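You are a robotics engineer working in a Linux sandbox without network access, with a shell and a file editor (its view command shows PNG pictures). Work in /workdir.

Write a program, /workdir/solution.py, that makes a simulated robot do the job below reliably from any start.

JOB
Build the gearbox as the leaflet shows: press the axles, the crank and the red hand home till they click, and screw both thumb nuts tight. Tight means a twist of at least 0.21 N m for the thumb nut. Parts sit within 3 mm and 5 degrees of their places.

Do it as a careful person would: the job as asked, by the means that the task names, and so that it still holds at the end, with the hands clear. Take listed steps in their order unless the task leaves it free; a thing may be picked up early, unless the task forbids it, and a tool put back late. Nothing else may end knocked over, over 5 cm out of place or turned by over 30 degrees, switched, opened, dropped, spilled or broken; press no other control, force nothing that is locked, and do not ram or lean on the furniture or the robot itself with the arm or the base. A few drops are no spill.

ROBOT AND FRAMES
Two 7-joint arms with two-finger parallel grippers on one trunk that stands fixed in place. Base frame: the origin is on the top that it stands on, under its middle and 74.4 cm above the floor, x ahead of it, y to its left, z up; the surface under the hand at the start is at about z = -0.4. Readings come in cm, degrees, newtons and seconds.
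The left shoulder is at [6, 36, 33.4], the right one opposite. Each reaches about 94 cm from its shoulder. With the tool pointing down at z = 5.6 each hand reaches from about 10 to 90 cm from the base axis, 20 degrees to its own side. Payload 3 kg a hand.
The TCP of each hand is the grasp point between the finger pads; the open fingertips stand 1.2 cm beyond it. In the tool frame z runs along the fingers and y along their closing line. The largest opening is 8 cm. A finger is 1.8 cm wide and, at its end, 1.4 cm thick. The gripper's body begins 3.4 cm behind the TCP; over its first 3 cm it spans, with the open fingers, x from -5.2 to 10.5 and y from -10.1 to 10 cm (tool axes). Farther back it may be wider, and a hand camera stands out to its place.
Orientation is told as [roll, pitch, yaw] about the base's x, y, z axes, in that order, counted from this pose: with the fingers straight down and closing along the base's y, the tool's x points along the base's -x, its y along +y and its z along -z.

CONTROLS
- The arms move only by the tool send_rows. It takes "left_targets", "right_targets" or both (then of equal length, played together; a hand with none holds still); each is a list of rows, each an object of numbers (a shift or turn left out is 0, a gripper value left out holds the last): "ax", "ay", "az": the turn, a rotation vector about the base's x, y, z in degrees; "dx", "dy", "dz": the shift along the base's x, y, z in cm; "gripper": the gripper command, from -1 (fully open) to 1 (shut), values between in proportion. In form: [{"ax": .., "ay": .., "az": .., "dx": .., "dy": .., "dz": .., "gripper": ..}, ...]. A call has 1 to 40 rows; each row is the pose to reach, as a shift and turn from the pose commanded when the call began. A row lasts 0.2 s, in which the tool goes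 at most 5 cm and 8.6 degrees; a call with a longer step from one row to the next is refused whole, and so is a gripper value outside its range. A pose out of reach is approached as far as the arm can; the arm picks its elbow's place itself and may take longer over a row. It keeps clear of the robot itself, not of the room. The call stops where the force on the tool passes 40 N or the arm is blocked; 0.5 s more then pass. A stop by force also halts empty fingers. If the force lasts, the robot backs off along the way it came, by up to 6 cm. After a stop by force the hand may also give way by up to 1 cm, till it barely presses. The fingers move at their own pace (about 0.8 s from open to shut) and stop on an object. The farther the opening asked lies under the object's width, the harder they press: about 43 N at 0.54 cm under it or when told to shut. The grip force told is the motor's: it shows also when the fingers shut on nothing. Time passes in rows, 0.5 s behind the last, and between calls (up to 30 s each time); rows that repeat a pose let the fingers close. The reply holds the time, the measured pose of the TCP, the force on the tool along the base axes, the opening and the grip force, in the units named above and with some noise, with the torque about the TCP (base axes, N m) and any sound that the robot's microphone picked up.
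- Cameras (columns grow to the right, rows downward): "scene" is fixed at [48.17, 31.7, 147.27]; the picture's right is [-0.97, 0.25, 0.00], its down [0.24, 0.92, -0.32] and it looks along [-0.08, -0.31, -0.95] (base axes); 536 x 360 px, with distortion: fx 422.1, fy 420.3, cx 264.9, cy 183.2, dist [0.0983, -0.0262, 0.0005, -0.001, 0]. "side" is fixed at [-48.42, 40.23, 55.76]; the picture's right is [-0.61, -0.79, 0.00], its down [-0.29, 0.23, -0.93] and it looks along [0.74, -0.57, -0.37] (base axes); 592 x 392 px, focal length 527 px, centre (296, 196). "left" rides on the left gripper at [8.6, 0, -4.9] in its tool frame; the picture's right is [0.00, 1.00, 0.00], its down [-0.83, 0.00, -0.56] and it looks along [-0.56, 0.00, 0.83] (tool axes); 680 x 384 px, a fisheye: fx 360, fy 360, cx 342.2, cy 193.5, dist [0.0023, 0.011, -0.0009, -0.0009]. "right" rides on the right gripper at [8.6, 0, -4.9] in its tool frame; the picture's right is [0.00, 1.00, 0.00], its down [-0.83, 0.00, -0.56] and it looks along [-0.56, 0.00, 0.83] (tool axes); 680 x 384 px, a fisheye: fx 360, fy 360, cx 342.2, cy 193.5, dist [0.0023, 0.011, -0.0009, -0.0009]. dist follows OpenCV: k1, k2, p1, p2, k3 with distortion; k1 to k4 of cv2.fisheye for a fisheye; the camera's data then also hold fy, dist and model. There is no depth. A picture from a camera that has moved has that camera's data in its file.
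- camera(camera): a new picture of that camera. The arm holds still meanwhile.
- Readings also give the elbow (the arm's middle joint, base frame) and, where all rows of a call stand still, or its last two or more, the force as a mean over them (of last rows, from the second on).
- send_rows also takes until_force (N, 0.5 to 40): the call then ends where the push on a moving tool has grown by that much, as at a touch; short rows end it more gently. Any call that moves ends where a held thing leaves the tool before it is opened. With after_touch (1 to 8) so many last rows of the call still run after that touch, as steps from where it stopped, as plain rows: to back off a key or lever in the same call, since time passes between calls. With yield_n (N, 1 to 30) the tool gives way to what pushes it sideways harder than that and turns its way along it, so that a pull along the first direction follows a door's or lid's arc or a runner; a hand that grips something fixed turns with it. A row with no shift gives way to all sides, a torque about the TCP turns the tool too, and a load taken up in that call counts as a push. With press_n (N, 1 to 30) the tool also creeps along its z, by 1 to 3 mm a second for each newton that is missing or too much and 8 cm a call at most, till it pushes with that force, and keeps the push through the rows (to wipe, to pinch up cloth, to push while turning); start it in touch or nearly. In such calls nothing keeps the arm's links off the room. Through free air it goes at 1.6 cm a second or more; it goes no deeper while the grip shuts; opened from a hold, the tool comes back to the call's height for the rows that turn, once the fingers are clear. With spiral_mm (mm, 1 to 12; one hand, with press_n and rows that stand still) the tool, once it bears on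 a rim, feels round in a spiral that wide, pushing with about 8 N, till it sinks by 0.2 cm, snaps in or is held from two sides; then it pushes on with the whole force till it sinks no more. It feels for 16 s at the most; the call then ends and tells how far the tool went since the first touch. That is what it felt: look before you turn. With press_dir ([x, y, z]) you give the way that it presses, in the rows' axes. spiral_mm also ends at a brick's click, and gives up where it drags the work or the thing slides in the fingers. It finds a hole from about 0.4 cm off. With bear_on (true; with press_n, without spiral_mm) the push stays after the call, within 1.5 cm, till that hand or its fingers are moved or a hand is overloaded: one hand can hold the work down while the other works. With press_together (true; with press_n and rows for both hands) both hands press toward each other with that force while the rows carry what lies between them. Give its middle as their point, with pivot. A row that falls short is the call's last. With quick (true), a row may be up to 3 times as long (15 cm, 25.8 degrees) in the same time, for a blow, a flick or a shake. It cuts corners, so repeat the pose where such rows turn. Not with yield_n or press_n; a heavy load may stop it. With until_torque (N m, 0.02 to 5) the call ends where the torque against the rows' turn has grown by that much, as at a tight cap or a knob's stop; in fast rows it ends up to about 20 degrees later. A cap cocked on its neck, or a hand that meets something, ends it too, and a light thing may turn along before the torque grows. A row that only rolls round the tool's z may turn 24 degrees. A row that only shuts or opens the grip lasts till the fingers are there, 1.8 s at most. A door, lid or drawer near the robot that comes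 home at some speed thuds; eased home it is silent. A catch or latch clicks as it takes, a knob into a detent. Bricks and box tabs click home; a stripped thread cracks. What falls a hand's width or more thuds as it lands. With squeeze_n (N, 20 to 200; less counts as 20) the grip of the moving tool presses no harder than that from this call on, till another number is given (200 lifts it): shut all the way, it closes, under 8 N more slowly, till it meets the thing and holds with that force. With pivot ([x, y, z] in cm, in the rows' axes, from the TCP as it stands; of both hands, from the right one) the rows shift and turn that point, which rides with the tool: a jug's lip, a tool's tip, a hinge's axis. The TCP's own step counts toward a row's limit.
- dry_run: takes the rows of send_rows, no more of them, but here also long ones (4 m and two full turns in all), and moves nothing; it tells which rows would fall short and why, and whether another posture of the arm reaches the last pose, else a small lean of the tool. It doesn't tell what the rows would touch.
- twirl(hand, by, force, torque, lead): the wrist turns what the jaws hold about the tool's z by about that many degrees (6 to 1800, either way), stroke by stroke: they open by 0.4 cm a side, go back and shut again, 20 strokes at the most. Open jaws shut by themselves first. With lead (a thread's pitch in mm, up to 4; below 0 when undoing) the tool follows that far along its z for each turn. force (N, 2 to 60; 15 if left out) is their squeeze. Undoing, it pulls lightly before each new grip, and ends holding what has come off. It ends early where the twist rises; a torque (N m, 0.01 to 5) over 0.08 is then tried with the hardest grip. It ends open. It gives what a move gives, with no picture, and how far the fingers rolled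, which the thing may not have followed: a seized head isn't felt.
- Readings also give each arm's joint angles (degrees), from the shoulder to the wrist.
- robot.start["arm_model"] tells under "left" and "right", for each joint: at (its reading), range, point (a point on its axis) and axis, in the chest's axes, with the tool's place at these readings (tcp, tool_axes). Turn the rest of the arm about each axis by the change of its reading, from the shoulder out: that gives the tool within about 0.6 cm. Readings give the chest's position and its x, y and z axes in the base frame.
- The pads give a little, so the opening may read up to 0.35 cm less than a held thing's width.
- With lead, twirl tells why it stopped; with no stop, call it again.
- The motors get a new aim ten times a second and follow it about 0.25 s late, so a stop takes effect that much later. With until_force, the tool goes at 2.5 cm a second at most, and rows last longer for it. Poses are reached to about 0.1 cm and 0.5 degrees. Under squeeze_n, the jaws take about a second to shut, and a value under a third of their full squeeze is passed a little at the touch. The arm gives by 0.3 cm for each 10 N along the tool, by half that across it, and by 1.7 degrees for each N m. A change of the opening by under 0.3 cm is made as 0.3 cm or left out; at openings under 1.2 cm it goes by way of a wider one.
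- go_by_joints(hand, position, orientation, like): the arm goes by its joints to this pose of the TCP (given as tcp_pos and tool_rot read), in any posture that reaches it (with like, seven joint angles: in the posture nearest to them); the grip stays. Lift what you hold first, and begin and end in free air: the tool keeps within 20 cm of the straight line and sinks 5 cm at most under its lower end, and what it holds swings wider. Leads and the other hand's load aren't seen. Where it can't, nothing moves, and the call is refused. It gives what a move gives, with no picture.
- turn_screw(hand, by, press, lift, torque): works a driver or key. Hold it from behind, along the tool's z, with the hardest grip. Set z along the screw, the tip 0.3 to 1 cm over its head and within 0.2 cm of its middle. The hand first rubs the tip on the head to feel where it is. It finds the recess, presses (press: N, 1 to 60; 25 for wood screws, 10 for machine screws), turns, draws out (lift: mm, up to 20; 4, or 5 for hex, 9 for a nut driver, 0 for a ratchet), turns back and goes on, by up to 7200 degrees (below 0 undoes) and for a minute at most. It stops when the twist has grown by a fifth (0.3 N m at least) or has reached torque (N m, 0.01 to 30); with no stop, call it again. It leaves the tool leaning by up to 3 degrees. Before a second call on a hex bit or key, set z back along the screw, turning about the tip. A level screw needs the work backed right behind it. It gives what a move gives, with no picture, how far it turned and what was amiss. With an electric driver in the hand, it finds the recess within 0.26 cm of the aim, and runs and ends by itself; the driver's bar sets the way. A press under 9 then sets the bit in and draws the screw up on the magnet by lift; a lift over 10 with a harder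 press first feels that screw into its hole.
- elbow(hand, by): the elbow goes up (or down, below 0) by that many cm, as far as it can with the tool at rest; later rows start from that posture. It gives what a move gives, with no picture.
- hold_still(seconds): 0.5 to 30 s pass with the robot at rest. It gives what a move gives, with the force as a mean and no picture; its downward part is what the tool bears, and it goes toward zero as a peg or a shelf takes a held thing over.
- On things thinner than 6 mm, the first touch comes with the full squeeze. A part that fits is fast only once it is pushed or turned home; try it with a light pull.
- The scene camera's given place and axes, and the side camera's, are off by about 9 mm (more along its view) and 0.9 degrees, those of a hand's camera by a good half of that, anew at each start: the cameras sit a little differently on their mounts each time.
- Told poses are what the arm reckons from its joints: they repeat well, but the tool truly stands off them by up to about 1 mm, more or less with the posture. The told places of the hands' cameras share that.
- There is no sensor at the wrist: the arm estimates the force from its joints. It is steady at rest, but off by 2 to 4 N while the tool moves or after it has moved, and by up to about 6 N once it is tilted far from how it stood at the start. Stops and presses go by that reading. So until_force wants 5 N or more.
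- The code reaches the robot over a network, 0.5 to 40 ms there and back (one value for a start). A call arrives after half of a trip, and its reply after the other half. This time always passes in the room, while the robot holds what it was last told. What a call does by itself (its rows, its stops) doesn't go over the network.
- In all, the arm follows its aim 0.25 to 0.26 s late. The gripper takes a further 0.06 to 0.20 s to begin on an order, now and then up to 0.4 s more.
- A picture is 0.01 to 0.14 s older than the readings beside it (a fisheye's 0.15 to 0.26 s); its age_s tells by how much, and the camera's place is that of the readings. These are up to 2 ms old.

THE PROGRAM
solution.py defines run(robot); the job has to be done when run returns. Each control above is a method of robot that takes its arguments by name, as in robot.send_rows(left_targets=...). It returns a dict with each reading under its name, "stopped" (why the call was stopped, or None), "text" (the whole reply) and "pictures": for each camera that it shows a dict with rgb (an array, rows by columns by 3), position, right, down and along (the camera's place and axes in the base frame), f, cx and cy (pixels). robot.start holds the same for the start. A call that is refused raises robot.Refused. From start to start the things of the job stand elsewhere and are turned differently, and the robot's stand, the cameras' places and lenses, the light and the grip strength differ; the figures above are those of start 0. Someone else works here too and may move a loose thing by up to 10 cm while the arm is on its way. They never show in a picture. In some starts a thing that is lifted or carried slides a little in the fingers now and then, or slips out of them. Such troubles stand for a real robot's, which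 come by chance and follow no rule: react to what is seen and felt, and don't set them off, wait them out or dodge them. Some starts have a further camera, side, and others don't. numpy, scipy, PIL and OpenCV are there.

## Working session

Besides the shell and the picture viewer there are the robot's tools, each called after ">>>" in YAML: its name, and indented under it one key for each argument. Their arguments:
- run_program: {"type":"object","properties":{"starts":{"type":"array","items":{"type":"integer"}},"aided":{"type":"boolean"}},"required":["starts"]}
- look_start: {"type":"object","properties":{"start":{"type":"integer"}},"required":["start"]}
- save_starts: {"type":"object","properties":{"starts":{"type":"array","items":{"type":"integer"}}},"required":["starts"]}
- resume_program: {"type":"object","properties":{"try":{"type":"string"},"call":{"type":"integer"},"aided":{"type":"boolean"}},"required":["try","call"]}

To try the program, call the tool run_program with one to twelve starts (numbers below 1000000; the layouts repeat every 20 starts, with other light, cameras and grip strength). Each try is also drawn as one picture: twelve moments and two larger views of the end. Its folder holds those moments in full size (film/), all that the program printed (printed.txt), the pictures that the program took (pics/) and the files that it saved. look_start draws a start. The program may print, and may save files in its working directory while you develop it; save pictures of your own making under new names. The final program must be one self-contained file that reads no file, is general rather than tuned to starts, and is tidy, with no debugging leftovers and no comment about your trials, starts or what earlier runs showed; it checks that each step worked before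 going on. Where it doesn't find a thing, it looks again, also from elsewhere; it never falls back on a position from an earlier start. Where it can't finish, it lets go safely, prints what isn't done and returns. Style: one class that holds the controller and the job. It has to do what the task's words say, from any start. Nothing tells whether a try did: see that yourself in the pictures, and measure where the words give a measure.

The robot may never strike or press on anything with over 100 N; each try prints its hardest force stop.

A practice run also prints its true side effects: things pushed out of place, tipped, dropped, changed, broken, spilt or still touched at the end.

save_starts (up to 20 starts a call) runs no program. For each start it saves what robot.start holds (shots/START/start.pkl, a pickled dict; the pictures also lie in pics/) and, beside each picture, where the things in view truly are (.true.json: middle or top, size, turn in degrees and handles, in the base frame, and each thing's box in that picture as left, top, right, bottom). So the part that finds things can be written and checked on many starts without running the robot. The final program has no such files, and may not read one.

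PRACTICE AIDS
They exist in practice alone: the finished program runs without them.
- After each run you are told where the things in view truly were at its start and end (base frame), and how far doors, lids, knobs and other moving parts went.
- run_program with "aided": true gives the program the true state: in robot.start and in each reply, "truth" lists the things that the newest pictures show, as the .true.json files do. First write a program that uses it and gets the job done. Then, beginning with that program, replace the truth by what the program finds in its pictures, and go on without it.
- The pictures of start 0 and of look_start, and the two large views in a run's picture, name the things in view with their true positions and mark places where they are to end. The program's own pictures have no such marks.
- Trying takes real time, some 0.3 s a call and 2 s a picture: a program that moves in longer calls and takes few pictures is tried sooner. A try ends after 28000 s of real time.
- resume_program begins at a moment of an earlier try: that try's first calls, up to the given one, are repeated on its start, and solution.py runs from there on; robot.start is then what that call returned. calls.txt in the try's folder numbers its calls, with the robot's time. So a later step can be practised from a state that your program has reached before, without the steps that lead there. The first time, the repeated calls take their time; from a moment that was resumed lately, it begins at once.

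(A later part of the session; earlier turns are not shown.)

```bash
        self.load = SimpleNamespace(hand=hand, part=part, pickup=pickup, held=held, balls=balls, width=self.opening(hand))
        self.move(hand, pickup.way[1], 0.6)
        self.move(hand, pickup.way[0])

    def release(self, hand, opening, way):
        """Opens the fingers and goes back up a way."""
        self.load = None
        self.grip(hand, opening)
        for pose in way[-2::-1]:
            self.move(hand, pose, 1.5)

    def put_down(self, stations):
        """Puts the carried part down at the first of some stations that the arm gets to."""
        part = self.load.part
        station = self.go_to(stations)
        self.move(station.hand, station.way[1])
        self.lower(station.hand, station.way[2], 0.3)
        self.release(station.hand, station.opening, station.way)
        part.pose = station.pose

    def let_go(self):
        """Puts what a hand still carries back where it was taken, or else down where the hand is."""
        try:
            if self.load:
                self.put_down([self.load.pickup] * 2)
        except self.Setback:
            if self.load:
                hand, self.load = self.load.hand, None
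                way = [self.aim[hand], self.raised(self.aim[hand], self.table + 1.3 - self.aim[hand][2, 3])]
                self.lower(hand, way[1], 0.5)
                self.release(hand, self.opening(hand) + 1.2, way)

    # ================================================================== fitting
    def support(self, view, shape, pose):
        """The share of a shape's outline that lies on an edge in a picture."""
        rows = self.edges(view, shape, np.linalg.inv(pose) @ self.camera(view), 3)
        return np.sum((rows[:, 8] > 0.5) & (np.abs(rows[:, 7]) < 1.5)) / (len(rows) + 1)

    def sight_base(self, hand):
        """Corrects the base's pose by a picture from close by, and returns that."""
        view, shape = self.look(hand), self.base.kind.shape
        self.base.pose[2, 3] = self.table
        near, far = (self.fit([view], shape, self.base.pose, (0.3, 0.3, 0.1, 0, 0, 0.7), reaches)
                     for reaches in ((6, 3, 2), (20, 12, 6, 3, 2)))
        self.base.pose = far if self.support(view, shape, far) > 1.3 * self.support(view, shape, near) + 0.03 else near
        return view

    def thread(self, step):
        """Brings the carried part over its hole or pin, lowers it as far as it goes freely, and lets go."""
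        hand, part, held = self.load.hand, self.load.part, self.load.held
        station = self.go_to(self.deliveries(hand, step, held, self.blocks()))
        self.sight_base(hand)
        over, mouth, _ = self.approach(step, held, station.turn)
        self.move(hand, self.raised(mouth, 1.2))
        if self.lower(hand, self.raised(mouth, -0.7), 0.12) > 0.5:
            self.call("send_rows", **{f"{hand}_targets": [{}] * 3}, press_n=9, spiral_mm=5, press_dir=[0, 0, -1])
            self.aim[hand] = self.tool(hand)
            if self.above(hand, mouth) > -0.15:
                self.move(hand, over)
                raise self.Setback(f"the {part.name} did not go on", self.base)
        aside = (self.aim[hand] - mouth)[:3, 3] * (1, 1, 0)
        for turn in (0, 5, -5, 10, -10, 2) if step.how == "mesh" else (0,):
            end = self.shifted(self.approach(step, held, station.turn + turn)[2], aside)
            if turn:
                self.move(hand, self.raised(end, self.above(hand, end) + 0.3), 0.15)
            if self.lower(hand, end, 0.2) < 0.3:
                break
        self.release(hand, part.kind.width + 1, [self.raised(self.aim[hand], -self.above(hand, over)), end])

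    def either_hand(self, options, x):
        """Yields stations of both hands at a place along the base, where they may touch what stands there."""
        blocks, place = self.blocks(), self.apply(self.base.pose, (x, 0, 0))
        blocks = blocks[np.hypot(*(blocks[:, :2] - place[:2]).T) > 0.8]
        away = {hand: np.linalg.norm(self.tool(hand)[:3, 3] - place) / 80 for hand in self.HANDS}
        return merge(*(self.stations(hand, options, blocks) for hand in self.HANDS),
                     key=lambda station: station.cost + away[station.hand])

    def feel(self, x, top, straddle=0.0, press=False):
        """Lowers the fingertips on to a place along the base, and may press there till it clicks.

        Returns by how much they stay higher than the top that is expected.
        """
        options = []
        for yaw, tilt in product(range(0, 360, 15), self.TILTS):
            local = self.pose((x, 0, top), yaw, tilt) @ self.DOWN @ self.pose((0.8 * np.sign(tilt), 0, -1.2))
            options.append(SimpleNamespace(way=[self.raised(self.base.pose @ local, up) for up in (4.5, 0.2)],
                                           local=local, opening=straddle, cost=abs(tilt) / 25))
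        station = self.go_to(self.either_hand(options, x))
        hand = station.hand
        self.sight_base(hand)
        self.base.pose[2, 3] = self.table
        goal = self.base.pose @ station.local
        if self.lower(hand, self.raised(goal, 1), 0.4) < 0.2:
            self.lower(hand, self.raised(goal, -0.7), 0.1)
        high = self.above(hand, goal)
        for force in (10, 17, 24, 30, 35) if press and -0.3 < high < 1.4 else ():
            drift = (self.tool(hand) - self.aim[hand])[:3, 3] * (1, 1, 0)
            self.move(hand, self.shifted(self.raised(goal, high - self.GIVE * force), -drift), 0.1)
            high = self.above(hand, goal)
            if self.state.get("heard"):
                break
        self.move(hand, self.raised(goal, 4.5), 1.5)
        return high

    def free_turn(self, hand, poses, blocks):
        """How many of some poses the tool can go through from where it is."""
        postures = self.trace(hand, self.joints(hand), poses, self.scene(hand, blocks), self.opening(hand))
        short = re.search(r"row (\d+)", self.robot.dry_run(**self.rows(hand, poses))["text"])
        return max(min(len(postures), int(short[1]) - 2 if short else len(poses)), 0)

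    def screw(self, step, high):
        """Runs a nut that stands so high down its stud, stroke by stroke; tells whether it came tight."""
        nut = self.part("nut", self.base.pose @ self.seat(step), 1)

        def turned(tool, angle, up=0.0):
            return nut.pose @ self.pose((0, 0, max(up, 0.05)), -angle) @ np.linalg.inv(nut.pose) @ tool

        options = [grasp for tilt in self.TILTS for grasp in self.grasps(nut, tilt, 0.8)]
        for option in options:
            option.way = [self.raised(option.way[-1], 4)] + [turned(option.way[-1], angle) for angle in (0, 20, 0, -20, 0)]
            option.cost *= 3
        station = self.go_to(self.either_hand(options, step.x))
        hand, tool, blocks = station.hand, station.way[-1], self.blocks()
        blocks = blocks[np.hypot(*(blocks[:, :2] - nut.pose[:2, 3]).T) > 0.8]
        if self.lower(hand, turned(tool, 0, high), 0.5) > 0.3:
            return False
        first, last = (sign * 8 * self.free_turn(hand, [turned(tool, sign * angle, high) for angle in range(8, 121, 8)], blocks)
                       for sign in (-1, 1))

        def turn_to(angle, pace, lead=0.0, **options):
            start = -self.heading((self.aim[hand] @ np.linalg.inv(tool))[:3, 0])
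            angles = np.linspace(start, angle, int(np.clip(np.ceil(abs(angle - start) / pace), 1, 40)) + 1)[1:]
            self.follow(hand, [turned(tool, each, high - lead * (each - start) / 360) for each in angles], **options)
            return (-self.heading((self.tool(hand) @ np.linalg.inv(tool))[:3, 0]) - start) / 360

        resisted = 0
        for _ in range(150 if last - first > 20 else 0):
            turn_to(first, 8)
            turn_to(first + 4, 2)
            self.grip(hand, 0, squeeze_n=200)
            high -= self.PITCH * turn_to(first + 16, 1.5, until_torque=self.TIGHT)
            resisted = resisted + 1 if "torque" in (self.state["stopped"] or "") else 0
            if not resisted:
                high -= self.PITCH * turn_to(last, 8, self.PITCH, squeeze_n=20, until_torque=1.5 * self.TIGHT)
            self.grip(hand, station.opening)
            if resisted == 2 or high < -0.5:
                break
        self.move(hand, self.raised(self.aim[hand], 3.5), 1.5)
        return resisted == 2

    def settle(self, part, step):
        """Presses or screws home a part that is on its pin, as its step asks, and checks that it sits at its height."""
        kind, seat = part.kind, self.base.pose @ self.seat(step)
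        if "collar" in part.name:
            hand = min(self.HANDS, key=lambda hand: np.linalg.norm((self.tool(hand) - seat)[:3, 3]))
            seen = (self.agreement(self.look(hand), kind.shape, seat) or 0) > 0.55
            high = 0 if seen or self.belief(self.inspect(seat[:3, 3], 3), kind, seat) > 0.45 else -9
        else:
            high = self.feel(step.x, step.home + kind.top, kind.straddle, step.how == "press")
        if step.how == "screw" and -0.3 < high < 1.5:
            if not self.screw(step, high):
                raise self.Setback("the nut did not come tight")
            high = self.feel(step.x, step.home + kind.top, kind.straddle)
        turn = self.heading((np.linalg.inv(seat) @ part.pose)[:3, 0])
        part.pose = self.raised(seat @ self.pose(yaw=turn), high if high > -0.3 else 12)
        if high < -0.3:
            raise self.Setback(f"the {part.name} is not at its place", part)
        part.stuck = high > (0.2 if step.how == "press" else 0.3)
        if part.stuck:
            raise self.Setback(f"the {part.name} sits {high * 10:.0f} mm high")
        part.seat = self.seat(step, turn)

    # ================================================================== the job
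    def recover(self, setback, step):
        """Empties the hand and finds again what a setback has put in doubt."""
        print(f"Setback: {setback.args[0]}.")
        things = [self.load.part] if self.load else []
        things += [thing for thing in setback.args[1:] if not (things and thing is things[0])]
        self.let_go()
        for thing in things:
            holders = [holder for holder in self.loose("holder") if self.in_holder(thing, holder.pose)]
            seat = self.base.pose @ self.seat(step)
            if thing is self.base:
                self.locate(thing)
            elif not self.on_pin(thing, step):
                for holder in holders:
                    self.locate(holder)
                self.locate(thing, [thing.found] + [self.raised(seat, up) for up in np.arange(0, step.entry - step.home, 0.4)])

    def attempt(self, step, early=False):
        """Takes a step one move further; tells whether it is done."""
        if not self.loose(step.name):
            self.search([], [step.name], True)
        parts = self.loose(step.name)
        if not parts:
            raise self.Setback(f"the {step.name} was not found")
        threaded = [part for part in parts if self.on_pin(part, step)]
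        if threaded and not threaded[0].stuck:
            self.settle(threaded[0], step)
            return True
        pickup, taker = self.plan(step, threaded or parts)
        pickup.part.found, pickup.part.stuck = pickup.part.pose, False
        self.pick(pickup)
        if taker:
            self.put_down(self.setdowns(pickup, self.load.held, taker))
        else:
            self.thread(step)
        return False

    def make_room(self, step):
        """Moves a part away that no hand would get at once the gearbox stands; tells whether none is left."""
        ways = list(product(self.TILTS, self.HANDS))
        for part in self.loose(step.name) if step.name != "axle" else ():
            later, now = self.blocks(part, True), self.blocks(part)
            if not any(self.pickups(hand, part, tilt, later) for tilt, hand in ways):
                for pickup in (pickup for tilt, hand in ways for pickup in self.pickups(hand, part, tilt, now)[:2]):
                    taker = SimpleNamespace(hand=pickup.hand, tilt=0)
                    if next(self.setdowns(pickup, pickup.held, taker), None):
                        part.found = part.pose
                        self.pick(pickup)
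                        self.put_down(self.setdowns(pickup, self.load.held, taker))
                        return False
        return True

    def persist(self, action, step):
        """Repeats an action until it is done, recovering from its setbacks."""
        self.barred = {hand: [] for hand in self.HANDS}
        for _ in range(16):
            try:
                if action(step):
                    return
            except self.Setback as setback:
                self.recover(setback, step)
        raise self.Setback(f"too many tries at the {step.name}")

    def build(self):
        """Does the leaflet's steps in their order, and tells what is left if it cannot finish."""
        left = list(self.steps)
        try:
            self.survey()
            for step in self.steps:
                self.persist(self.make_room, step)
            while left:
                self.persist(self.attempt, left[0])
                left.pop(0)
            print("The gearbox is built.")
        except (self.Setback, self.robot.Refused) as trouble:
            print(f"Stopped: {trouble.args[0]}. Not done: {', '.join(step.name for step in left)}.")
            self.let_go()
        for hand in self.HANDS:
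            self.park(hand)


def run(robot):
    GearboxBuilder(robot).build()
E
python3 - <<'E'
import sys; sys.path.insert(0,'/workdir/dev')
from ed import *
sub('src/24_find.py','pose=pose, seat=None, belief=belief)','pose=pose, belief=belief, found=pose, seat=None, stuck=False)')
sub('src/18_kinds.py','''                height=corners[:, 2].max(), length''','''                height=corners[:, 2].max(), top=corners[np.hypot(*corners.T[:2]) < 2.5, 2].max(initial=1), length''')
sub('src/50_plan.py','''            length = kind.corners[np.hypot(*kind.corners[:, :2].T) < 1.5, 2].max()
''','')
sub('src/50_plan.py','(0, 0, length / 2), facing + 90 + skew, length + abs','(0, 0, kind.top / 2), facing + 90 + skew, kind.top + abs')
sub('src/18_kinds.py','max(initial=1)','max(initial=0)')
sub('src/40_survey.py','''                rows.append((*centre, yaw, size[0] / 2 - rounding, size[1] / 2 - rounding, rounding, corners[:, 2].max()))
''','''                top = corners[:, 2].max() - 0.25 * (min(size) > 3)
                rows.append((*centre, yaw, size[0] / 2 - rounding, size[1] / 2 - rounding, rounding, top))
''')
sub('src/40_survey.py','''holder.belief))

''','''holder.belief))
        grid = np.array(list(product(range(-20, 90), range(-100, 101), [self.table])))
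        self.wood[self.cells(grid[self.block_gaps(grid, self.blocks()) < 3])] = 1

''')
E
cd dev; cat > t_plan3.py <<'E'
from replay import *
from multiprocessing import Pool
import io,contextlib,traceback
class Sim(GearboxBuilder):
    def pick(s,p): s.p=p; s.load=SimpleNamespace(hand=p.hand,part=p.part,held=p.held)
    def put_down(s,st):
        d=next(st); p=s.p; print('  relay',s.phase,p.part.name,p.hand,p.part.pose[:2,3].round(),f'tilt {p.tilt} w {p.width:.1f} c {p.cost:.1f} ->',d.pose[:2,3].round(),f'up {d.pose[2,2]:.1f} c {d.cost:.1f} {time.time()-s.t:.0f}s'); p.part.pose=d.pose; s.load=None; s.t=time.time()
    def thread(s,step):
        p=s.p; d=next(s.deliveries(p.hand,step,p.held,s.blocks()))
        if max(p.cost,d.cost)>2.5 or time.time()-s.t>10 or abs(p.tilt)>35: print('  ',step.name,p.hand,p.part.pose[:2,3].round(),f'tilt {p.tilt} c {p.cost:.1f} d {d.cost:.1f} {time.time()-s.t:.0f}s')
        p.part.pose=s.base.pose@s.seat(step,d.turn); s.load=None
    def go_to(s,st):
        d=next(iter(st),None)
        if d is None or d.cost>1.6 or (abs(d.way[-1][2,2])<.99 and s.what=='screw'): print('    ',s.what,'NONE' if d is None else f'{d.hand} tilt {np.degrees(np.arccos(min(1,-d.way[-1][2,2]))):.0f} c {d.cost:.1f}')
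        raise KeyError
    def settle(s,part,step):
        if 'collar' not in part.name:
            s.what='feel '+part.name
            with contextlib.suppress(KeyError): s.feel(step.x,step.home+part.kind.top,part.kind.straddle)
        if step.how=='screw':
            s.what='screw'
            with contextlib.suppress(KeyError): s.screw(step,.8)
        part.seat=s.seat(step)
def sim(g):
    for g.phase,act in (('early',g.make_room),('',g.attempt)):
        for step in g.steps:
            g.t=time.time()
            try:
                for k in range(6):
                    if act(step): break
                else: raise g.Setback('loop')
            except g.Setback as e:
                q=g.loose(step.name); print('  NOWAY',step.name,e.args[0][:4],[p.pose[:2,3].round() for p in q],f'{time.time()-g.t:.0f}s'); q[0].seat=g.seat(step)
def shifted_layout(a):
    n,*d=a.split(','); g=layout([r for r in SURV if r[9:]==n][0]); g.__class__=Sim
    if d:
        dx,dy=int(d[0]),int(d[1])
        for p in g.parts: p.pose=g.shifted(p.pose,(dx,dy,0))
        W=g.wood.copy(); W[120:150,60:200]=1
        g.wood=np.roll(W,(dx,dy),(0,1)); g.margin=np.roll(g.margin,(dx,dy),(0,1)); g.widen_room(g.free+(dx,dy))
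        for y in (-36,36): g.wood[:147,130+y-10:130+y+11]=0
    grid=np.array(list(product(range(-20,90),range(-100,101),[g.table]))); g.wood[g.cells(grid[g.block_gaps(grid,g.blocks())<3])]=1
    return g
def one(a):
    b=io.StringIO(); t=time.time()
    with contextlib.redirect_stdout(b):
        g=shifted_layout(a); print(a,'base',g.base.pose[:2,3].round(),round(g.heading(g.base.pose[:3,0])))
        try: sim(g)
        except Exception: print(traceback.format_exc())
    return b.getvalue().replace('\n',f' time {time.time()-t:.0f}\n',1)
if __name__=='__main__':
    for o in Pool(2).imap(one,sys.argv[1:] or [r[9:] for r in SURV]+['21,-1,30','22,1,-10','35,0,10']): print(o,end='',flush=True)
E
python3 - <<'E'
from ed import *
sub('replay.py',"    for p in g.parts: p.kind=g.kinds[p.name]\n    g.base=","    g.parts=[g.part(p.name,p.pose,p.belief) for p in g.parts]\n    g.base=")
sub('replay.py',"    g.state=dict(g.state)\n","    g.state=dict(g.state); g.widen_room(g.free)\n")
E
OMP_NUM_THREADS=1 timeout 570 python3 t_plan3.py > /tmp/p3.txt 2>&1; cat /tmp/p3.txt | grep -vE "relay  .* up 1.0 c [01].* [0-4]s"
```

```text
20 base [ 26. -19.] -88 time 42
   short collar right [  8. -51.] tilt 41 c 1.0 d 0.5 2s
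   tall collar right [ 22. -49.] tilt 41 c 1.0 d 0.4 2s
   pinion right [ 14. -24.] tilt 50 c 1.6 d 0.4 3s
   green gear right [ 15. -65.] tilt 57 c 1.2 d 0.2 2s
  relay  crank left [36. -4.] tilt 0 w 5.1 c 0.1 -> [38. -6.] up 0.0 c 3.1 1s
21 base [29.  3.] -94 time 48
   axle left [26. 34.] tilt 41 c 1.3 d 0.1 3s
   short collar right [ 43. -42.] tilt 41 c 0.9 d 0.4 3s
   short collar right [ 19. -37.] tilt 50 c 1.3 d 0.4 2s
   tall collar right [ 16. -26.] tilt 50 c 1.2 d 0.4 2s
  NOWAY crank no h [array([11., 26.])] 1s
22 base [ 26. -21.] -109 time 43
   axle right [17.  8.] tilt 41 c 1.1 d 0.2 1s
   tall collar right [ 32. -53.] tilt 41 c 0.9 d 0.6 1s
   white gear right [ 18. -53.] tilt 57 c 1.2 d 0.5 1s
   green gear right [ 38. -67.] tilt 50 c 1.1 d 0.2 1s
     feel green gear right tilt 41 c 1.8
   sleeve right [ 52. -24.] tilt 50 c 1.2 d 0.7 2s
     feel sleeve right tilt 50 c 2.3
   ring right [ 34. -44.] tilt 41 c 0.9 d 0.4 2s
     feel ring left tilt 20 c 1.7
   nut right [30. 28.] tilt 50 c 1.3 d 1.0 2s
     feel nut right tilt 50 c 2.2
     screw left tilt 20 c 2.7
  relay  crank left [51. -7.] tilt 0 w 5.1 c 0.1 -> [48. -8.] up 0.0 c 3.1 1s
   red hand right [ 52. -31.] tilt 41 c 1.3 d 0.1 3s
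     feel red hand right tilt 41 c 1.8
23 base [31. 15.] -90 time 35
   axle left [27. 50.] tilt 41 c 0.9 d 0.1 4s
   axle left [27. 46.] tilt 41 c 1.0 d 0.1 3s
   short collar left [27. -5.] tilt 41 c 0.9 d 0.3 1s
   tall collar right [ 36. -35.] tilt 41 c 0.9 d 0.4 2s
   blue gear left [ 7. 52.] tilt 41 c 1.0 d 0.1 1s
   sleeve left [49. 47.] tilt 41 c 0.9 d 0.2 2s
     screw left tilt 20 c 1.6
24 base [30. 17.] 77 time 29
   axle left [38. 42.] tilt 41 c 0.9 d 0.1 1s
   short collar left [48. -8.] tilt 41 c 0.9 d 0.4 2s
   short collar right [ 21. -31.] tilt 41 c 0.9 d 0.5 2s
   tall collar left [32. -8.] tilt 41 c 1.0 d 0.2 1s
   green gear right [ 12. -23.] tilt 50 c 1.2 d 0.3 2s
   sleeve left [ 37. -16.] tilt 41 c 0.9 d 0.3 1s
25 base [32. 21.] -97 time 35
   axle left [14. 65.] tilt 41 c 0.9 d 0.1 4s
   axle left [21. 55.] tilt 41 c 0.9 d 0.3 1s
   short collar left [ 33. -16.] tilt 41 c 0.9 d 0.2 2s
   short collar left [21. 26.] tilt 50 c 1.7 d 0.2 2s
   tall collar left [ 9. 20.] tilt 57 c 1.6 d 0.3 2s
   pinion left [31. 71.] tilt 50 c 1.1 d 0.2 1s
26 base [20. 12.] -119 time 42
   axle left [29. 44.] tilt 41 c 1.0 d 0.1 4s
   axle left [28. 41.] tilt 50 c 1.1 d 0.3 3s
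   short collar left [ 38. -26.] tilt 41 c 1.1 d 0.3 1s
   medium collar left [38. 11.] tilt 41 c 0.9 d 0.4 1s
   blue gear left [34. 65.] tilt 50 c 1.1 d 0.3 1s
     screw right tilt 20 c 1.8
27 base [29. 21.] -81 time 42
  relay early bridge left [39. 21.] tilt 0 w 3.2 c 1.1 -> [54.  0.] up 1.0 c 0.2 0s
   axle left [26. 54.] tilt 50 c 1.1 d 0.1 4s
   axle left [26. 50.] tilt 41 c 1.0 d 0.2 3s
   axle left [28. 43.] tilt 50 c 1.1 d 0.4 1s
   short collar left [ 17. -11.] tilt 50 c 1.3 d 0.3 3s
   short collar right [ 13. -21.] tilt 41 c 1.0 d 0.3 1s
   tall collar right [ 30. -17.] tilt 41 c 0.9 d 0.3 1s
   pinion left [25. 62.] tilt 41 c 0.9 d 0.2 1s
   white gear right [12. 13.] tilt 50 c 1.8 d 0.2 2s
   blue gear left [12. 47.] tilt 50 c 1.1 d 0.3 2s
   sleeve left [50.  8.] tilt 50 c 1.1 d 0.2 2s
     screw left tilt 32 c 2.3
28 base [31. 23.] -86 time 41
  relay early bridge left [42. 22.] tilt 0 w 3.2 c 0.6 -> [46.  6.] up 1.0 c 0.1 0s
   axle left [29. 52.] tilt 41 c 1.0 d 0.1 3s
   axle left [31. 44.] tilt 50 c 1.1 d 0.3 1s
   short collar left [39. -6.] tilt 41 c 1.0 d 0.3 1s
   pinion left [ 5. 55.] tilt 50 c 1.1 d 0.1 1s
     screw left tilt 20 c 2.2
   nut left [14. 46.] tilt 50 c 1.1 d 0.2 1s
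30 base [31.  9.] -80 time 39
  relay early bridge left [41. 10.] tilt 0 w 3.2 c 0.4 -> [ 22. -12.] up 1.0 c 0.1 0s
   axle left [29. 40.] tilt 41 c 1.1 d 0.1 4s
   axle left [26. 47.] tilt 41 c 1.1 d 0.1 2s
   short collar right [ 33. -13.] tilt 41 c 1.2 d 0.3 2s
   short collar left [17. 20.] tilt 41 c 1.4 d 0.5 1s
   nut left [12. 21.] tilt 50 c 1.3 d 0.3 3s
31 base [25. 24.] -130 time 72
  relay early tall collar right [ 6. 14.] tilt 20 w 1.8 c 2.3 -> [24.  4.] up 1.0 c 0.3 2s
   axle left [49. 44.] tilt 41 c 0.9 d 0.1 2s
   axle left [45. 41.] tilt 50 c 1.1 d 0.2 1s
  NOWAY short collar no h [array([ 8., 19.]), array([13., 28.])] 3s
  NOWAY short collar no h [array([13., 28.])] 2s
   medium collar left [-11. -11.] tilt 57 c 2.2 d 0.2 3s
   tall collar left [24.  4.] tilt 57 c 1.3 d 0.2 1s
   white gear left [12.  2.] tilt 57 c 2.5 d 0.2 2s
   blue gear left [24. 48.] tilt 41 c 0.9 d 0.1 1s
   green gear left [ 10. -12.] tilt 57 c 2.2 d 0.2 1s
   sleeve left [ -0. -14.] tilt 32 c 2.7 d 1.3 3s
     screw left tilt 20 c 1.7
   nut right [-12.   7.] tilt 50 c 2.8 d 0.6 3s
32 base [32. 24.] -95 time 49
   axle left [28. 61.] tilt 41 c 0.9 d 0.1 3s
   axle left [27. 49.] tilt 41 c 1.0 d 0.3 1s
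   short collar left [40. 20.] tilt 41 c 0.9 d 0.2 1s
   tall collar right [60. -5.] tilt 41 c 1.0 d 0.4 1s
   pinion left [ 7. 49.] tilt 57 c 1.3 d 0.2 2s
   sleeve left [17. 27.] tilt 50 c 1.3 d 0.1 2s
     screw left tilt 20 c 1.7
33 base [19.  6.] 97 time 42
   axle left [27. 46.] tilt 41 c 1.0 d 0.3 4s
   short collar right [ 43. -22.] tilt 41 c 0.9 d 0.5 1s
   tall collar right [ 27. -15.] tilt 41 c 1.2 d 0.5 1s
   nut left [47. 20.] tilt 41 c 1.0 d 0.2 1s
     feel nut left tilt 32 c 1.7
     screw right tilt 20 c 1.9
34 base [16.  2.] -99 time 57
   axle left [19. 35.] tilt 57 c 1.4 d 0.3 7s
   axle left [18. 31.] tilt 57 c 1.6 d 0.3 5s
   axle left [17. 27.] tilt 57 c 1.6 d 0.6 4s
   axle left [16. 24.] tilt 57 c 1.7 d 0.6 2s
   sleeve left [19. 46.] tilt 57 c 1.2 d 0.8 2s
   ring right [ 20. -31.] tilt 50 c 1.1 d 1.1 2s
35 base [26.  4.] -88 time 47
   axle left [24. 32.] tilt 41 c 1.2 d 0.1 3s
   axle left [23. 36.] tilt 41 c 0.9 d 0.4 2s
   short collar left [ 27. -16.] tilt 41 c 0.9 d 0.5 3s
   short collar right [  1. -20.] tilt 41 c 2.6 d 0.4 2s
   blue gear left [19. 48.] tilt 50 c 1.1 d 0.2 1s
  relay  crank left [52. 44.] tilt 0 w 5.1 c 0.1 -> [40. 22.] up 0.0 c 3.1 1s
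36 base [29.  1.] -94 time 48
  relay early bridge left [39.  4.] tilt 0 w 3.2 c 1.3 -> [42. 10.] up 1.0 c 1.2 0s
   axle left [25. 34.] tilt 41 c 1.1 d 0.1 3s
   short collar right [ 12. -19.] tilt 41 c 1.3 d 0.4 2s
   short collar left [16. -3.] tilt 50 c 1.7 d 0.3 1s
  NOWAY medium collar no h [array([ 14., -29.])] 3s
   nut right [ 29. -43.] tilt 41 c 0.9 d 0.3 1s
37 base [30. 11.] -88 time 42
  relay early bridge left [40. 12.] tilt 0 w 3.2 c 0.1 -> [42. 12.] up 1.0 c 1.2 0s
   axle left [21. 47.] tilt 50 c 1.1 d 0.1 5s
   axle left [22. 43.] tilt 41 c 1.2 d 0.1 4s
   axle left [23. 39.] tilt 41 c 1.4 d 0.1 3s
   short collar right [ 44. -33.] tilt 41 c 0.9 d 0.4 1s
   tall collar right [ 58. -23.] tilt 41 c 0.9 d 0.4 1s
   ring right [ 25. -36.] tilt 41 c 1.0 d 0.1 1s
     screw left tilt 20 c 1.6
  relay  crank left [37. 36.] tilt 0 w 1.6 c 0.2 -> [42. 22.] up 0.0 c 3.1 2s
38 base [ 28. -10.] -87 time 38
  relay early short collar right [ 20. -27.] tilt 50 w 1.8 c 2.1 -> [ 44. -28.] up 1.0 c 0.1 2s
  relay early bridge left [37. -6.] tilt 0 w 3.2 c 0.9 -> [38.  4.] up 1.0 c 1.1 0s
   short collar right [ 44. -28.] tilt 41 c 0.9 d 0.4 1s
   tall collar right [ 29. -36.] tilt 41 c 0.9 d 0.4 2s
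   blue gear left [11. 22.] tilt 41 c 1.3 d 0.1 2s
   ring right [ 31. -50.] tilt 50 c 1.1 d 0.3 1s
39 base [31.  4.] 81 time 41
   short collar right [ 24. -44.] tilt 41 c 0.9 d 0.5 2s
   tall collar left [ 48. -31.] tilt 41 c 1.0 d 0.3 1s
   sleeve right [ 18. -31.] tilt 50 c 1.1 d 0.2 2s
  relay  crank right [51. 13.] tilt 0 w 5.1 c 0.1 -> [48. 12.] up 0.0 c 3.1 2s
21,-1,30 base [28. 33.] -94 time 45
   axle left [24. 68.] tilt 50 c 1.1 d 0.2 3s
   axle left [25. 64.] tilt 50 c 1.1 d 0.1 3s
   axle left [26. 60.] tilt 50 c 1.1 d 0.2 2s
   axle left [26. 56.] tilt 50 c 1.1 d 0.2 1s
   short collar left [ 42. -12.] tilt 41 c 0.9 d 0.3 1s
   tall collar left [15.  4.] tilt 57 c 1.7 d 0.3 1s
   white gear left [12. 23.] tilt 50 c 1.6 d 0.2 3s
   blue gear left [36. 77.] tilt 57 c 1.2 d 0.2 1s
   sleeve left [10. 14.] tilt 50 c 2.1 d 0.1 2s
   bridge right [40. 26.] tilt 20 c 3.2 d 1.7 1s
     screw left tilt 20 c 1.6
  relay  crank left [10. 56.] tilt 41 w 5.1 c 1.0 -> [10. 72.] up 0.0 c 3.3 2s
22,1,-10 base [ 27. -31.] -109 time 36
   axle right [18.  2.] tilt 41 c 1.0 d 0.2 1s
     feel axle left tilt 20 c 1.6
   short collar right [ 59. -53.] tilt 50 c 1.1 d 0.4 2s
   short collar right [ 44. -46.] tilt 41 c 1.1 d 0.5 1s
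   medium collar right [ 45. -41.] tilt 50 c 1.2 d 0.3 1s
   tall collar right [ 33. -63.] tilt 41 c 0.9 d 0.3 1s
   white gear right [ 19. -63.] tilt 57 c 1.2 d 0.3 2s
   green gear right [ 39. -77.] tilt 57 c 1.2 d 0.2 1s
     feel green gear right tilt 41 c 1.8
   sleeve right [ 53. -34.] tilt 50 c 1.2 d 0.3 2s
     feel sleeve right tilt 41 c 2.0
   ring right [ 35. -54.] tilt 41 c 0.9 d 0.8 1s
     feel ring right tilt 41 c 1.8
   nut right [31. 18.] tilt 41 c 0.9 d 0.6 2s
     feel nut right tilt 41 c 1.8
     screw right tilt 41 c 2.9
  relay  crank left [ 52. -17.] tilt 0 w 5.1 c 0.1 -> [ 48. -16.] up 0.0 c 3.1 1s
   red hand right [ 53. -41.] tilt 41 c 1.2 d 0.2 1s
     feel red hand right tilt 41 c 1.8
35,0,10 base [26. 14.] -88 time 58
   axle left [24. 42.] tilt 41 c 1.2 d 0.1 4s
   axle left [24. 38.] tilt 41 c 1.3 d 0.2 3s
   axle left [24. 34.] tilt 50 c 1.3 d 0.4 1s
   short collar left [27. -6.] tilt 41 c 0.9 d 0.5 4s
   short collar left [  1. -10.] tilt 50 c 2.8 d 0.4 3s
   pinion left [14. 21.] tilt 50 c 1.6 d 0.2 2s
     screw right tilt 20 c 1.9
  NOWAY nut no h [array([ 7., 24.])] 3s
  relay  crank left [52. 54.] tilt 0 w 5.1 c 0.1 -> [40. 18.] up 0.0 c 3.1 1s
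```

```bash
cd /workdir && ls && ls src dev && wc -l src/* && cat src/10_head.py src/15_things.py src/16_init.py src/18_kinds.py
```

```text
data
dev
mk.sh
pics
runs
shots
solution.py
src
start0
v
dev:
aid.py
base.py
collect.py
ed.py
fresh.py
fresh_drop.py
geo.py
kin.py
mont.py
off.py
patch.py
replay.py
resume.txt
seq.py
sum.sh
t_dry.py
t_dry2.py
t_find.py
t_id.py
t_iou.py
t_plan.py
t_plan2.py
t_plan3.py
tail.py
why.py

src:
10_head.py
15_things.py
16_init.py
18_kinds.py
20_see.py
22_fit.py
24_find.py
30_kin.py
40_survey.py
50_plan.py
60_handle.py
   56 src/10_head.py
   30 src/15_things.py
   37 src/16_init.py
   53 src/18_kinds.py
   70 src/20_see.py
  108 src/22_fit.py
  144 src/24_find.py
  404 src/30_kin.py
  187 src/40_survey.py
  150 src/50_plan.py
  284 src/60_handle.py
 1523 total
"""Builds the gearbox of the leaflet with two arms and their hand cameras.

Lengths are in cm, angles in degrees and forces in N. Places are in the robot's base frame,
and a pose is a 4 x 4 matrix.
"""
import re
from heapq import merge
from itertools import islice, product
from types import SimpleNamespace

import cv2
import numpy as np
from scipy.optimize import least_squares, minimize
from scipy.sparse.csgraph import dijkstra
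from scipy.spatial import ConvexHull
from scipy.spatial.transform import Rotation


class GearboxBuilder:
    """The controller (kinematics, collision checks, moves, vision) and the assembly job."""

    # ------------------------------------------------------------------ the robot
    HANDS = ("left", "right")
    SIDE = {"left": 1, "right": -1}
    DOWN = np.diag([-1.0, 1.0, -1.0, 1.0])
    # Modified Denavit-Hartenberg rows: length, sine of the twist, offset.
    LINKS = ((0, 0, 0), (0, -1, 0), (0, 1, 31.6), (8.25, 1, 0), (-8.25, -1, 38.4), (0, 1, 0), (8.8, 1, 0))
    TOOL_LENGTH = 20.7
    JOINT_SIGN = {"left": np.array([-1, 1, -1, -1, -1, -1, -1]), "right": np.array([1, 1, 1, -1, 1, -1, 1])}
    JOINT_ZERO = np.array([0, 0, 0, 0, 0, 180, 0])
    # Balls that cover an arm: link, centre in the link's frame, radius.
    ARM = np.array([
        (0, -1, 0, -28.4, 8.9), (0, -7, 0, -29, 9), (1, 0, -7.5, 0, 6), (1, 0, -3, -6, 5.5), (1, 0, 0, -12, 6),
        (1, 0, 0, -18, 7.5), (2, 0, 0, 0, 6), (2, 0, 0, 7.5, 6), (2, 0, -7, 3, 6), (2, 0, -12, 0, 6),
        (2, 0, -17, 0, 6), (3, 0, 0, -10, 6), (3, 0, 0, -6, 5), (3, 8, 6, 0, 5.5), (3, 8, 0, 0, 5.5),
        (4, -8, 9.5, 0, 6), (4, 0, 0, 6, 5.5), (4, -8, 6, 0, 5.5), (4, -8.25, 16.4, 0, 6), (5, 0, 7.5, 0, 5.5),
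        (5, 0, 4, -17, 4), (6, 0, 0, 0, 5), (6, 8.8, -1, 0, 4.8), (6, 8.8, 3.5, 0, 5.2), (7, 0, 0, 7, 4.8)])
    # Balls that cover the gripper's body and its camera, in the tool frame.
    PALM = np.array(
        [(0, y, -5.7, 2.3) for y in range(-8, 9, 2)] + [(0, y, -9.5, 3.0) for y in (-7.4, -3.7, 0, 3.7, 7.4)]
        + [(x, y, -4.4, 1.0) for x in (-1, 1) for y in (-9.2, 9.2)]
        + [(0, -6.5, -13, 2.8), (0, 6.5, -13, 2.8), (9.3, 0, -6.0, 2.3), (5.5, 0, -7.5, 1.5), (-4.0, 0, -7.2, 2.4)])
    MAST = np.array(
        [(0, 0, 1, 6.2), (0, 0, 5, 6.0)] + [(x, y, 11.2, 2.2) for x in (3.5, 6.8) for y in (-1.5, 1.5)]
        + [(-4.5, 0, 11.5, 3.5), (-9.5, 0, 12, 4.5)] + [(-0.21 * z, 0, 12 + z, 3.0) for z in range(0, 90, 4)])
    # Corners of a generous hull round one finger, from its pad outward.
    FINGER = np.array([(x, y, z) for x in (-1.4, 1.4) for y, z in ((-0.2, 1.6), (1.9, 1.6), (-0.2, -3.4), (3.6, -3.4))])
    # The corner of each open finger that faces the camera, and the middle of the pads along the tool.
    TIPS = {"neutral": [np.array([(0.87, 4.05 * side, 0.93), (0.87, 5.45 * side, 0.93), (0.87, 5.45 * side, -0.55)])
                        for side in (1, -1)]}
    CAMERA = (8.6, 0, -4.9)
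    PAD = 0.35
    GIVE = 0.03
    MOST_STRAIN = 4.0
    # Leans of the tool about the fingers' closing line; at those over zero the camera is on the upper side.
    TILTS = (0, 20, -20, 32, -32, 41, -41, 50, 57)

    # ------------------------------------------------------------------ the things
    # A colour is where all its rows are positive. A row weighs log(R/G), log(G/B) and log brightness,
    # each taken relative to the table's wood, and adds a constant.
    COLOURS = {
        "any": ((0, 0, 0, 1),),
        "wood": ((1, 0, 0, .06), (-1, 0, 0, .06), (0, 1, 0, .1), (0, -1, 0, .1)),
        "beech": ((1, .2, 0, -.052), (-1, 0, 0, .2), (-1, .6, 0, .075), (0, -1, -.15, .27)),
        "grey": ((-.5, -.85, 0, -.17), (0, 1, 0, .55), (1, -.6, 0, .2), (-1, .6, 0, .09), (0, 0, .3, .3)),
        "neutral": ((-.5, -.85, 0, -.1), (0, 1, 0, .55)),
        "steel": ((-.5, -.85, 0, -.14), (0, 1, 0, .55)),
        "blue": ((0, -1, 0, -.5),),
        "green": ((-1, .6, 0, -.3),),
        "orange": ((1, -.17, 0, -.22), (-.4, 1, 0, .2), (.6, .5, .1, -.15)),
        "red": ((1, -.6, 0, -.48), (.4, -1, 0, -.2)),
        "brass": ((0, 1, .15, -.27), (-1, .17, 0, .2), (1, 0, 0, .2)),
        "brown": ((1, -.6, 0, -.085), (-1, .6, 0, .35), (0, 0, -.3, -.04), (-1, 0, 0, .36)),
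        "black": ((0, -.3, -.3, -.35), (1, -.6, 0, .2), (-1, .6, 0, .12), (0, 1, 0, .6), (0, -1, 0, .3))}
    FOOT_PLATE = 0.2
    PLATE = 2.0
    HOLES = (-8.175, -2.725, 2.725, 8.175)
    STUDS = (-14.48, 14.48)
    STUD_TOP = 10.8
    SLOTS = (-6, -2, 2, 6)
    # The studs' pitch, and the twist in N m that a nut has to resist: 0.21 and a margin for the reading.
    PITCH, TIGHT = 0.125, 0.3
    # The map of the table has cells of 1 cm and reaches this far each way from the robot.
    MAP = 130
    # The leaflet leans back from its lower edge by at least this slope, and is no higher than this.
    LEAN, LEAFLET_TOP = 0.4, 28.5
    # The leaflet's steps: the part, its place along the base, the height of its foot over the table
    # where it meets its hole or pin and where it is home, and how it goes on.
    STEPS = (
        [("axle", x, 2.0, 0.8, "press") for x in HOLES]
        + [(f"{size} collar", x, 8.1, 2.0, "slide") for size, x in zip(("short", "short", "medium", "tall"), HOLES)]
        + [("pinion", HOLES[0], 8.1, 3.0, "slide"), ("white gear", HOLES[1], 8.1, 3.0, "mesh"),
           ("blue gear", HOLES[2], 8.1, 4.1, "mesh"), ("green gear", HOLES[3], 8.1, 5.2, "mesh")]
        + [("sleeve", x, 10.8, 2.0, "slide") for x in STUDS]
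        + [("bridge", 0.0, 10.8, 7.35, "slide"), ("ring", HOLES[3], 10.5, 8.35, "slide")]
        + [("nut", x, 10.8, 8.35, "screw") for x in STUDS]
        + [("crank", HOLES[0], 9.9, 8.6, "press"), ("red hand", HOLES[3], 10.5, 9.25, "press")])

    class Setback(Exception):
        """A try did not work out: what went wrong, and the things that have to be looked for."""

    def __init__(self, robot):
        self.robot, self.state = robot, robot.start
        self.random = np.random.default_rng(0)
        model = robot.start["arm_model"]
        self.shoulder = {hand: np.add(robot.start["chest position"], model[hand]["point"][0]) for hand in self.HANDS}
        self.limits = {hand: np.array(model[hand]["range"]) for hand in self.HANDS}
        self.seating = {hand: np.eye(4) for hand in self.HANDS}
        self.aim = {hand: self.tool(hand) for hand in self.HANDS}
        self.barred = {hand: [] for hand in self.HANDS}
        self.tints = {hand: [] for hand in self.HANDS}
        self.kinds = self.catalogue()
        self.parts, self.base, self.load = [], None, None
        self.steps = [SimpleNamespace(name=name, x=x, entry=entry, home=home, how=how)
                      for name, x, entry, home, how in self.STEPS]
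        self.table = -0.5
        self.wood = np.zeros((2 * self.MAP, 2 * self.MAP), np.uint8)
        self.margin = np.full(self.wood.shape, -99.0)
        self.free = np.array([(self.shoulder[hand] + 14 * self.toward(angle) - (back, 0, 0))[:2]
                              for hand in self.HANDS for angle in range(0, 360, 45) for back in (0, 20)])
        self.walls = self.backward = None
        for hand in self.HANDS:
            self.widen_room(self.robot_balls(hand, self.joints(hand))[:, :2])

    # ================================================================== the kit
    def catalogue(self):
        """Every kind of thing: its coloured solids (z is its axis, 0 its foot) and the ways it can lie."""
        cylinder, box = self.cylinder, self.box

        def kind(count, shape, hold=(0, 0), rests=((0, 0),), falls=(), **traits):
            corners = np.vstack([np.vstack(solids) for solids in shape.values()])
            colour, solids = next(iter(shape.items()))
            cue = np.vstack(solids)

            def resting(pitch, roll=0):
                pose = self.pose(pitch=pitch, roll=roll)
                return self.raised(pose, -self.apply(pose, corners)[:, 2].min() * bool(pitch or roll))

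            return SimpleNamespace(**{**dict(
                count=count, shape=shape, grip=hold[0], width=hold[1], corners=corners, colour=colour,
                height=corners[:, 2].max(), top=corners[np.hypot(*corners.T[:2]) < 2.5, 2].max(initial=0), length=np.ptp(cue, axis=0).max(),
                rests=[resting(*angles) for angles in rests], falls=[resting(*np.atleast_1d(angles)) for angles in falls],
                middle=(solids[0].mean(0) + (cue.min(0) + cue.max(0)) / 2) / 2,
                area=ConvexHull(cue, qhull_options="QJ").area / 4,
                turns=1, shifts=(0,), skews=range(-75, 91, 15), mirror=0.0, ends=1, sway=35, straddle=0.0), **traits})

        def turned(colour, *steps):
            return {colour: [cylinder(radius, 0, top) for radius, top in steps]}

        label = box((9.5, 15.5), (-4.7, -2.9), (self.PLATE + 0.04,))
        pointer = np.array([(x, y, z) for x, y in ((0.9, 0.4), (0.9, -0.4), (2.35, 0)) for z in (0, 0.45)])
        bearings = [cylinder(0.97 if 5 < abs(x) < 10 else 0.46, 1, 1, x) for x in self.HOLES + self.STUDS]
        return {
            "base": kind(1, {"green": [label], "orange": [label * (-1, 1, 1)],
                             "grey": [box((-16.5, 16.5), (-5, 5), (self.PLATE,))],
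                             "any": [cylinder(0.43, self.PLATE, self.PLATE, x) for x in self.HOLES]}, turns=2),
            "holder": kind(1, {"beech": [box((-8.5, 8.5), (-2.5, 2.5), (0, 3))]}, turns=2),
            "axle": kind(4, turned("steel", (0.39, 7.45)), (5.8, 0.8), falls=(90,), mirror=7.45, ends=2, sway=-1),
            "short collar": kind(2, turned("brass", (0.9, 1.0)), (1.0, 1.8), falls=(90,), ends=2),
            "medium collar": kind(1, turned("brass", (0.9, 2.1)), (1.5, 1.8), falls=(90,), ends=2, sway=24),
            "tall collar": kind(1, turned("brass", (0.9, 3.2)), (2.5, 1.8), falls=(90,), ends=2, sway=16),
            "pinion": kind(1, turned("orange", (1.85, 1), (0.9, 5.6), (0.5, 6.85)), (4.6, 1.8), falls=(103,), sway=24),
            "white gear": kind(1, turned("grey", (3.55, 1), (1.05, 4.3)), (3.4, 2.1), falls=(130,), straddle=1.3),
            "blue gear": kind(1, turned("blue", (3.55, 1), (1.05, 3.2)), (3.1, 2.1), falls=(141,), straddle=1.3),
            "green gear": kind(1, turned("green", (3.55, 1), (0.9, 4.05), (0.5, 5.3)), (3.1, 1.8), falls=(127,)),
            "sleeve": kind(2, turned("black", (1.1, 5.35)), (4.7, 2.2), falls=(90,), ends=2, sway=12, straddle=1.3),
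            "bridge": kind(1, {"brown": [box((-16.45, 16.45), (-1.58, 1.58), (0, 1))], "any": bearings}, (1.0, 3.2),
                           turns=2, shifts=(0, 3, -3, 6, -6), skews=(0,)),
            "ring": kind(1, turned("brass", (2.5, 0.9)), (1.0, 5.0), straddle=2.6),
            "nut": kind(2, {"brass": [cylinder(1.48, 0.5, 1.6), cylinder(0.7, 0, 0.6)]}, (1.2, 3.0),
                        falls=(90, 180), sway=20, straddle=1.3),
            "crank": kind(1, {"orange": [cylinder(1.1, 0, 1.6), box((0, 3.92), (-0.65, 0.65), (0, 0.6))],
                              "black": [cylinder(0.57, 0.6, 2.8, 3.33)]}, (1.6, 2.2), ((6.5, 90), (6.5, -90), (0, 0)),
                          turns=8, skews=range(-45, 46, 15)),
            "red hand": kind(1, {"red": [cylinder(1.1, 0, 1.6), pointer]}, (1.45, 2.2),
                             falls=((28, 90), (28, -90), (0, 180)), turns=12)}
```

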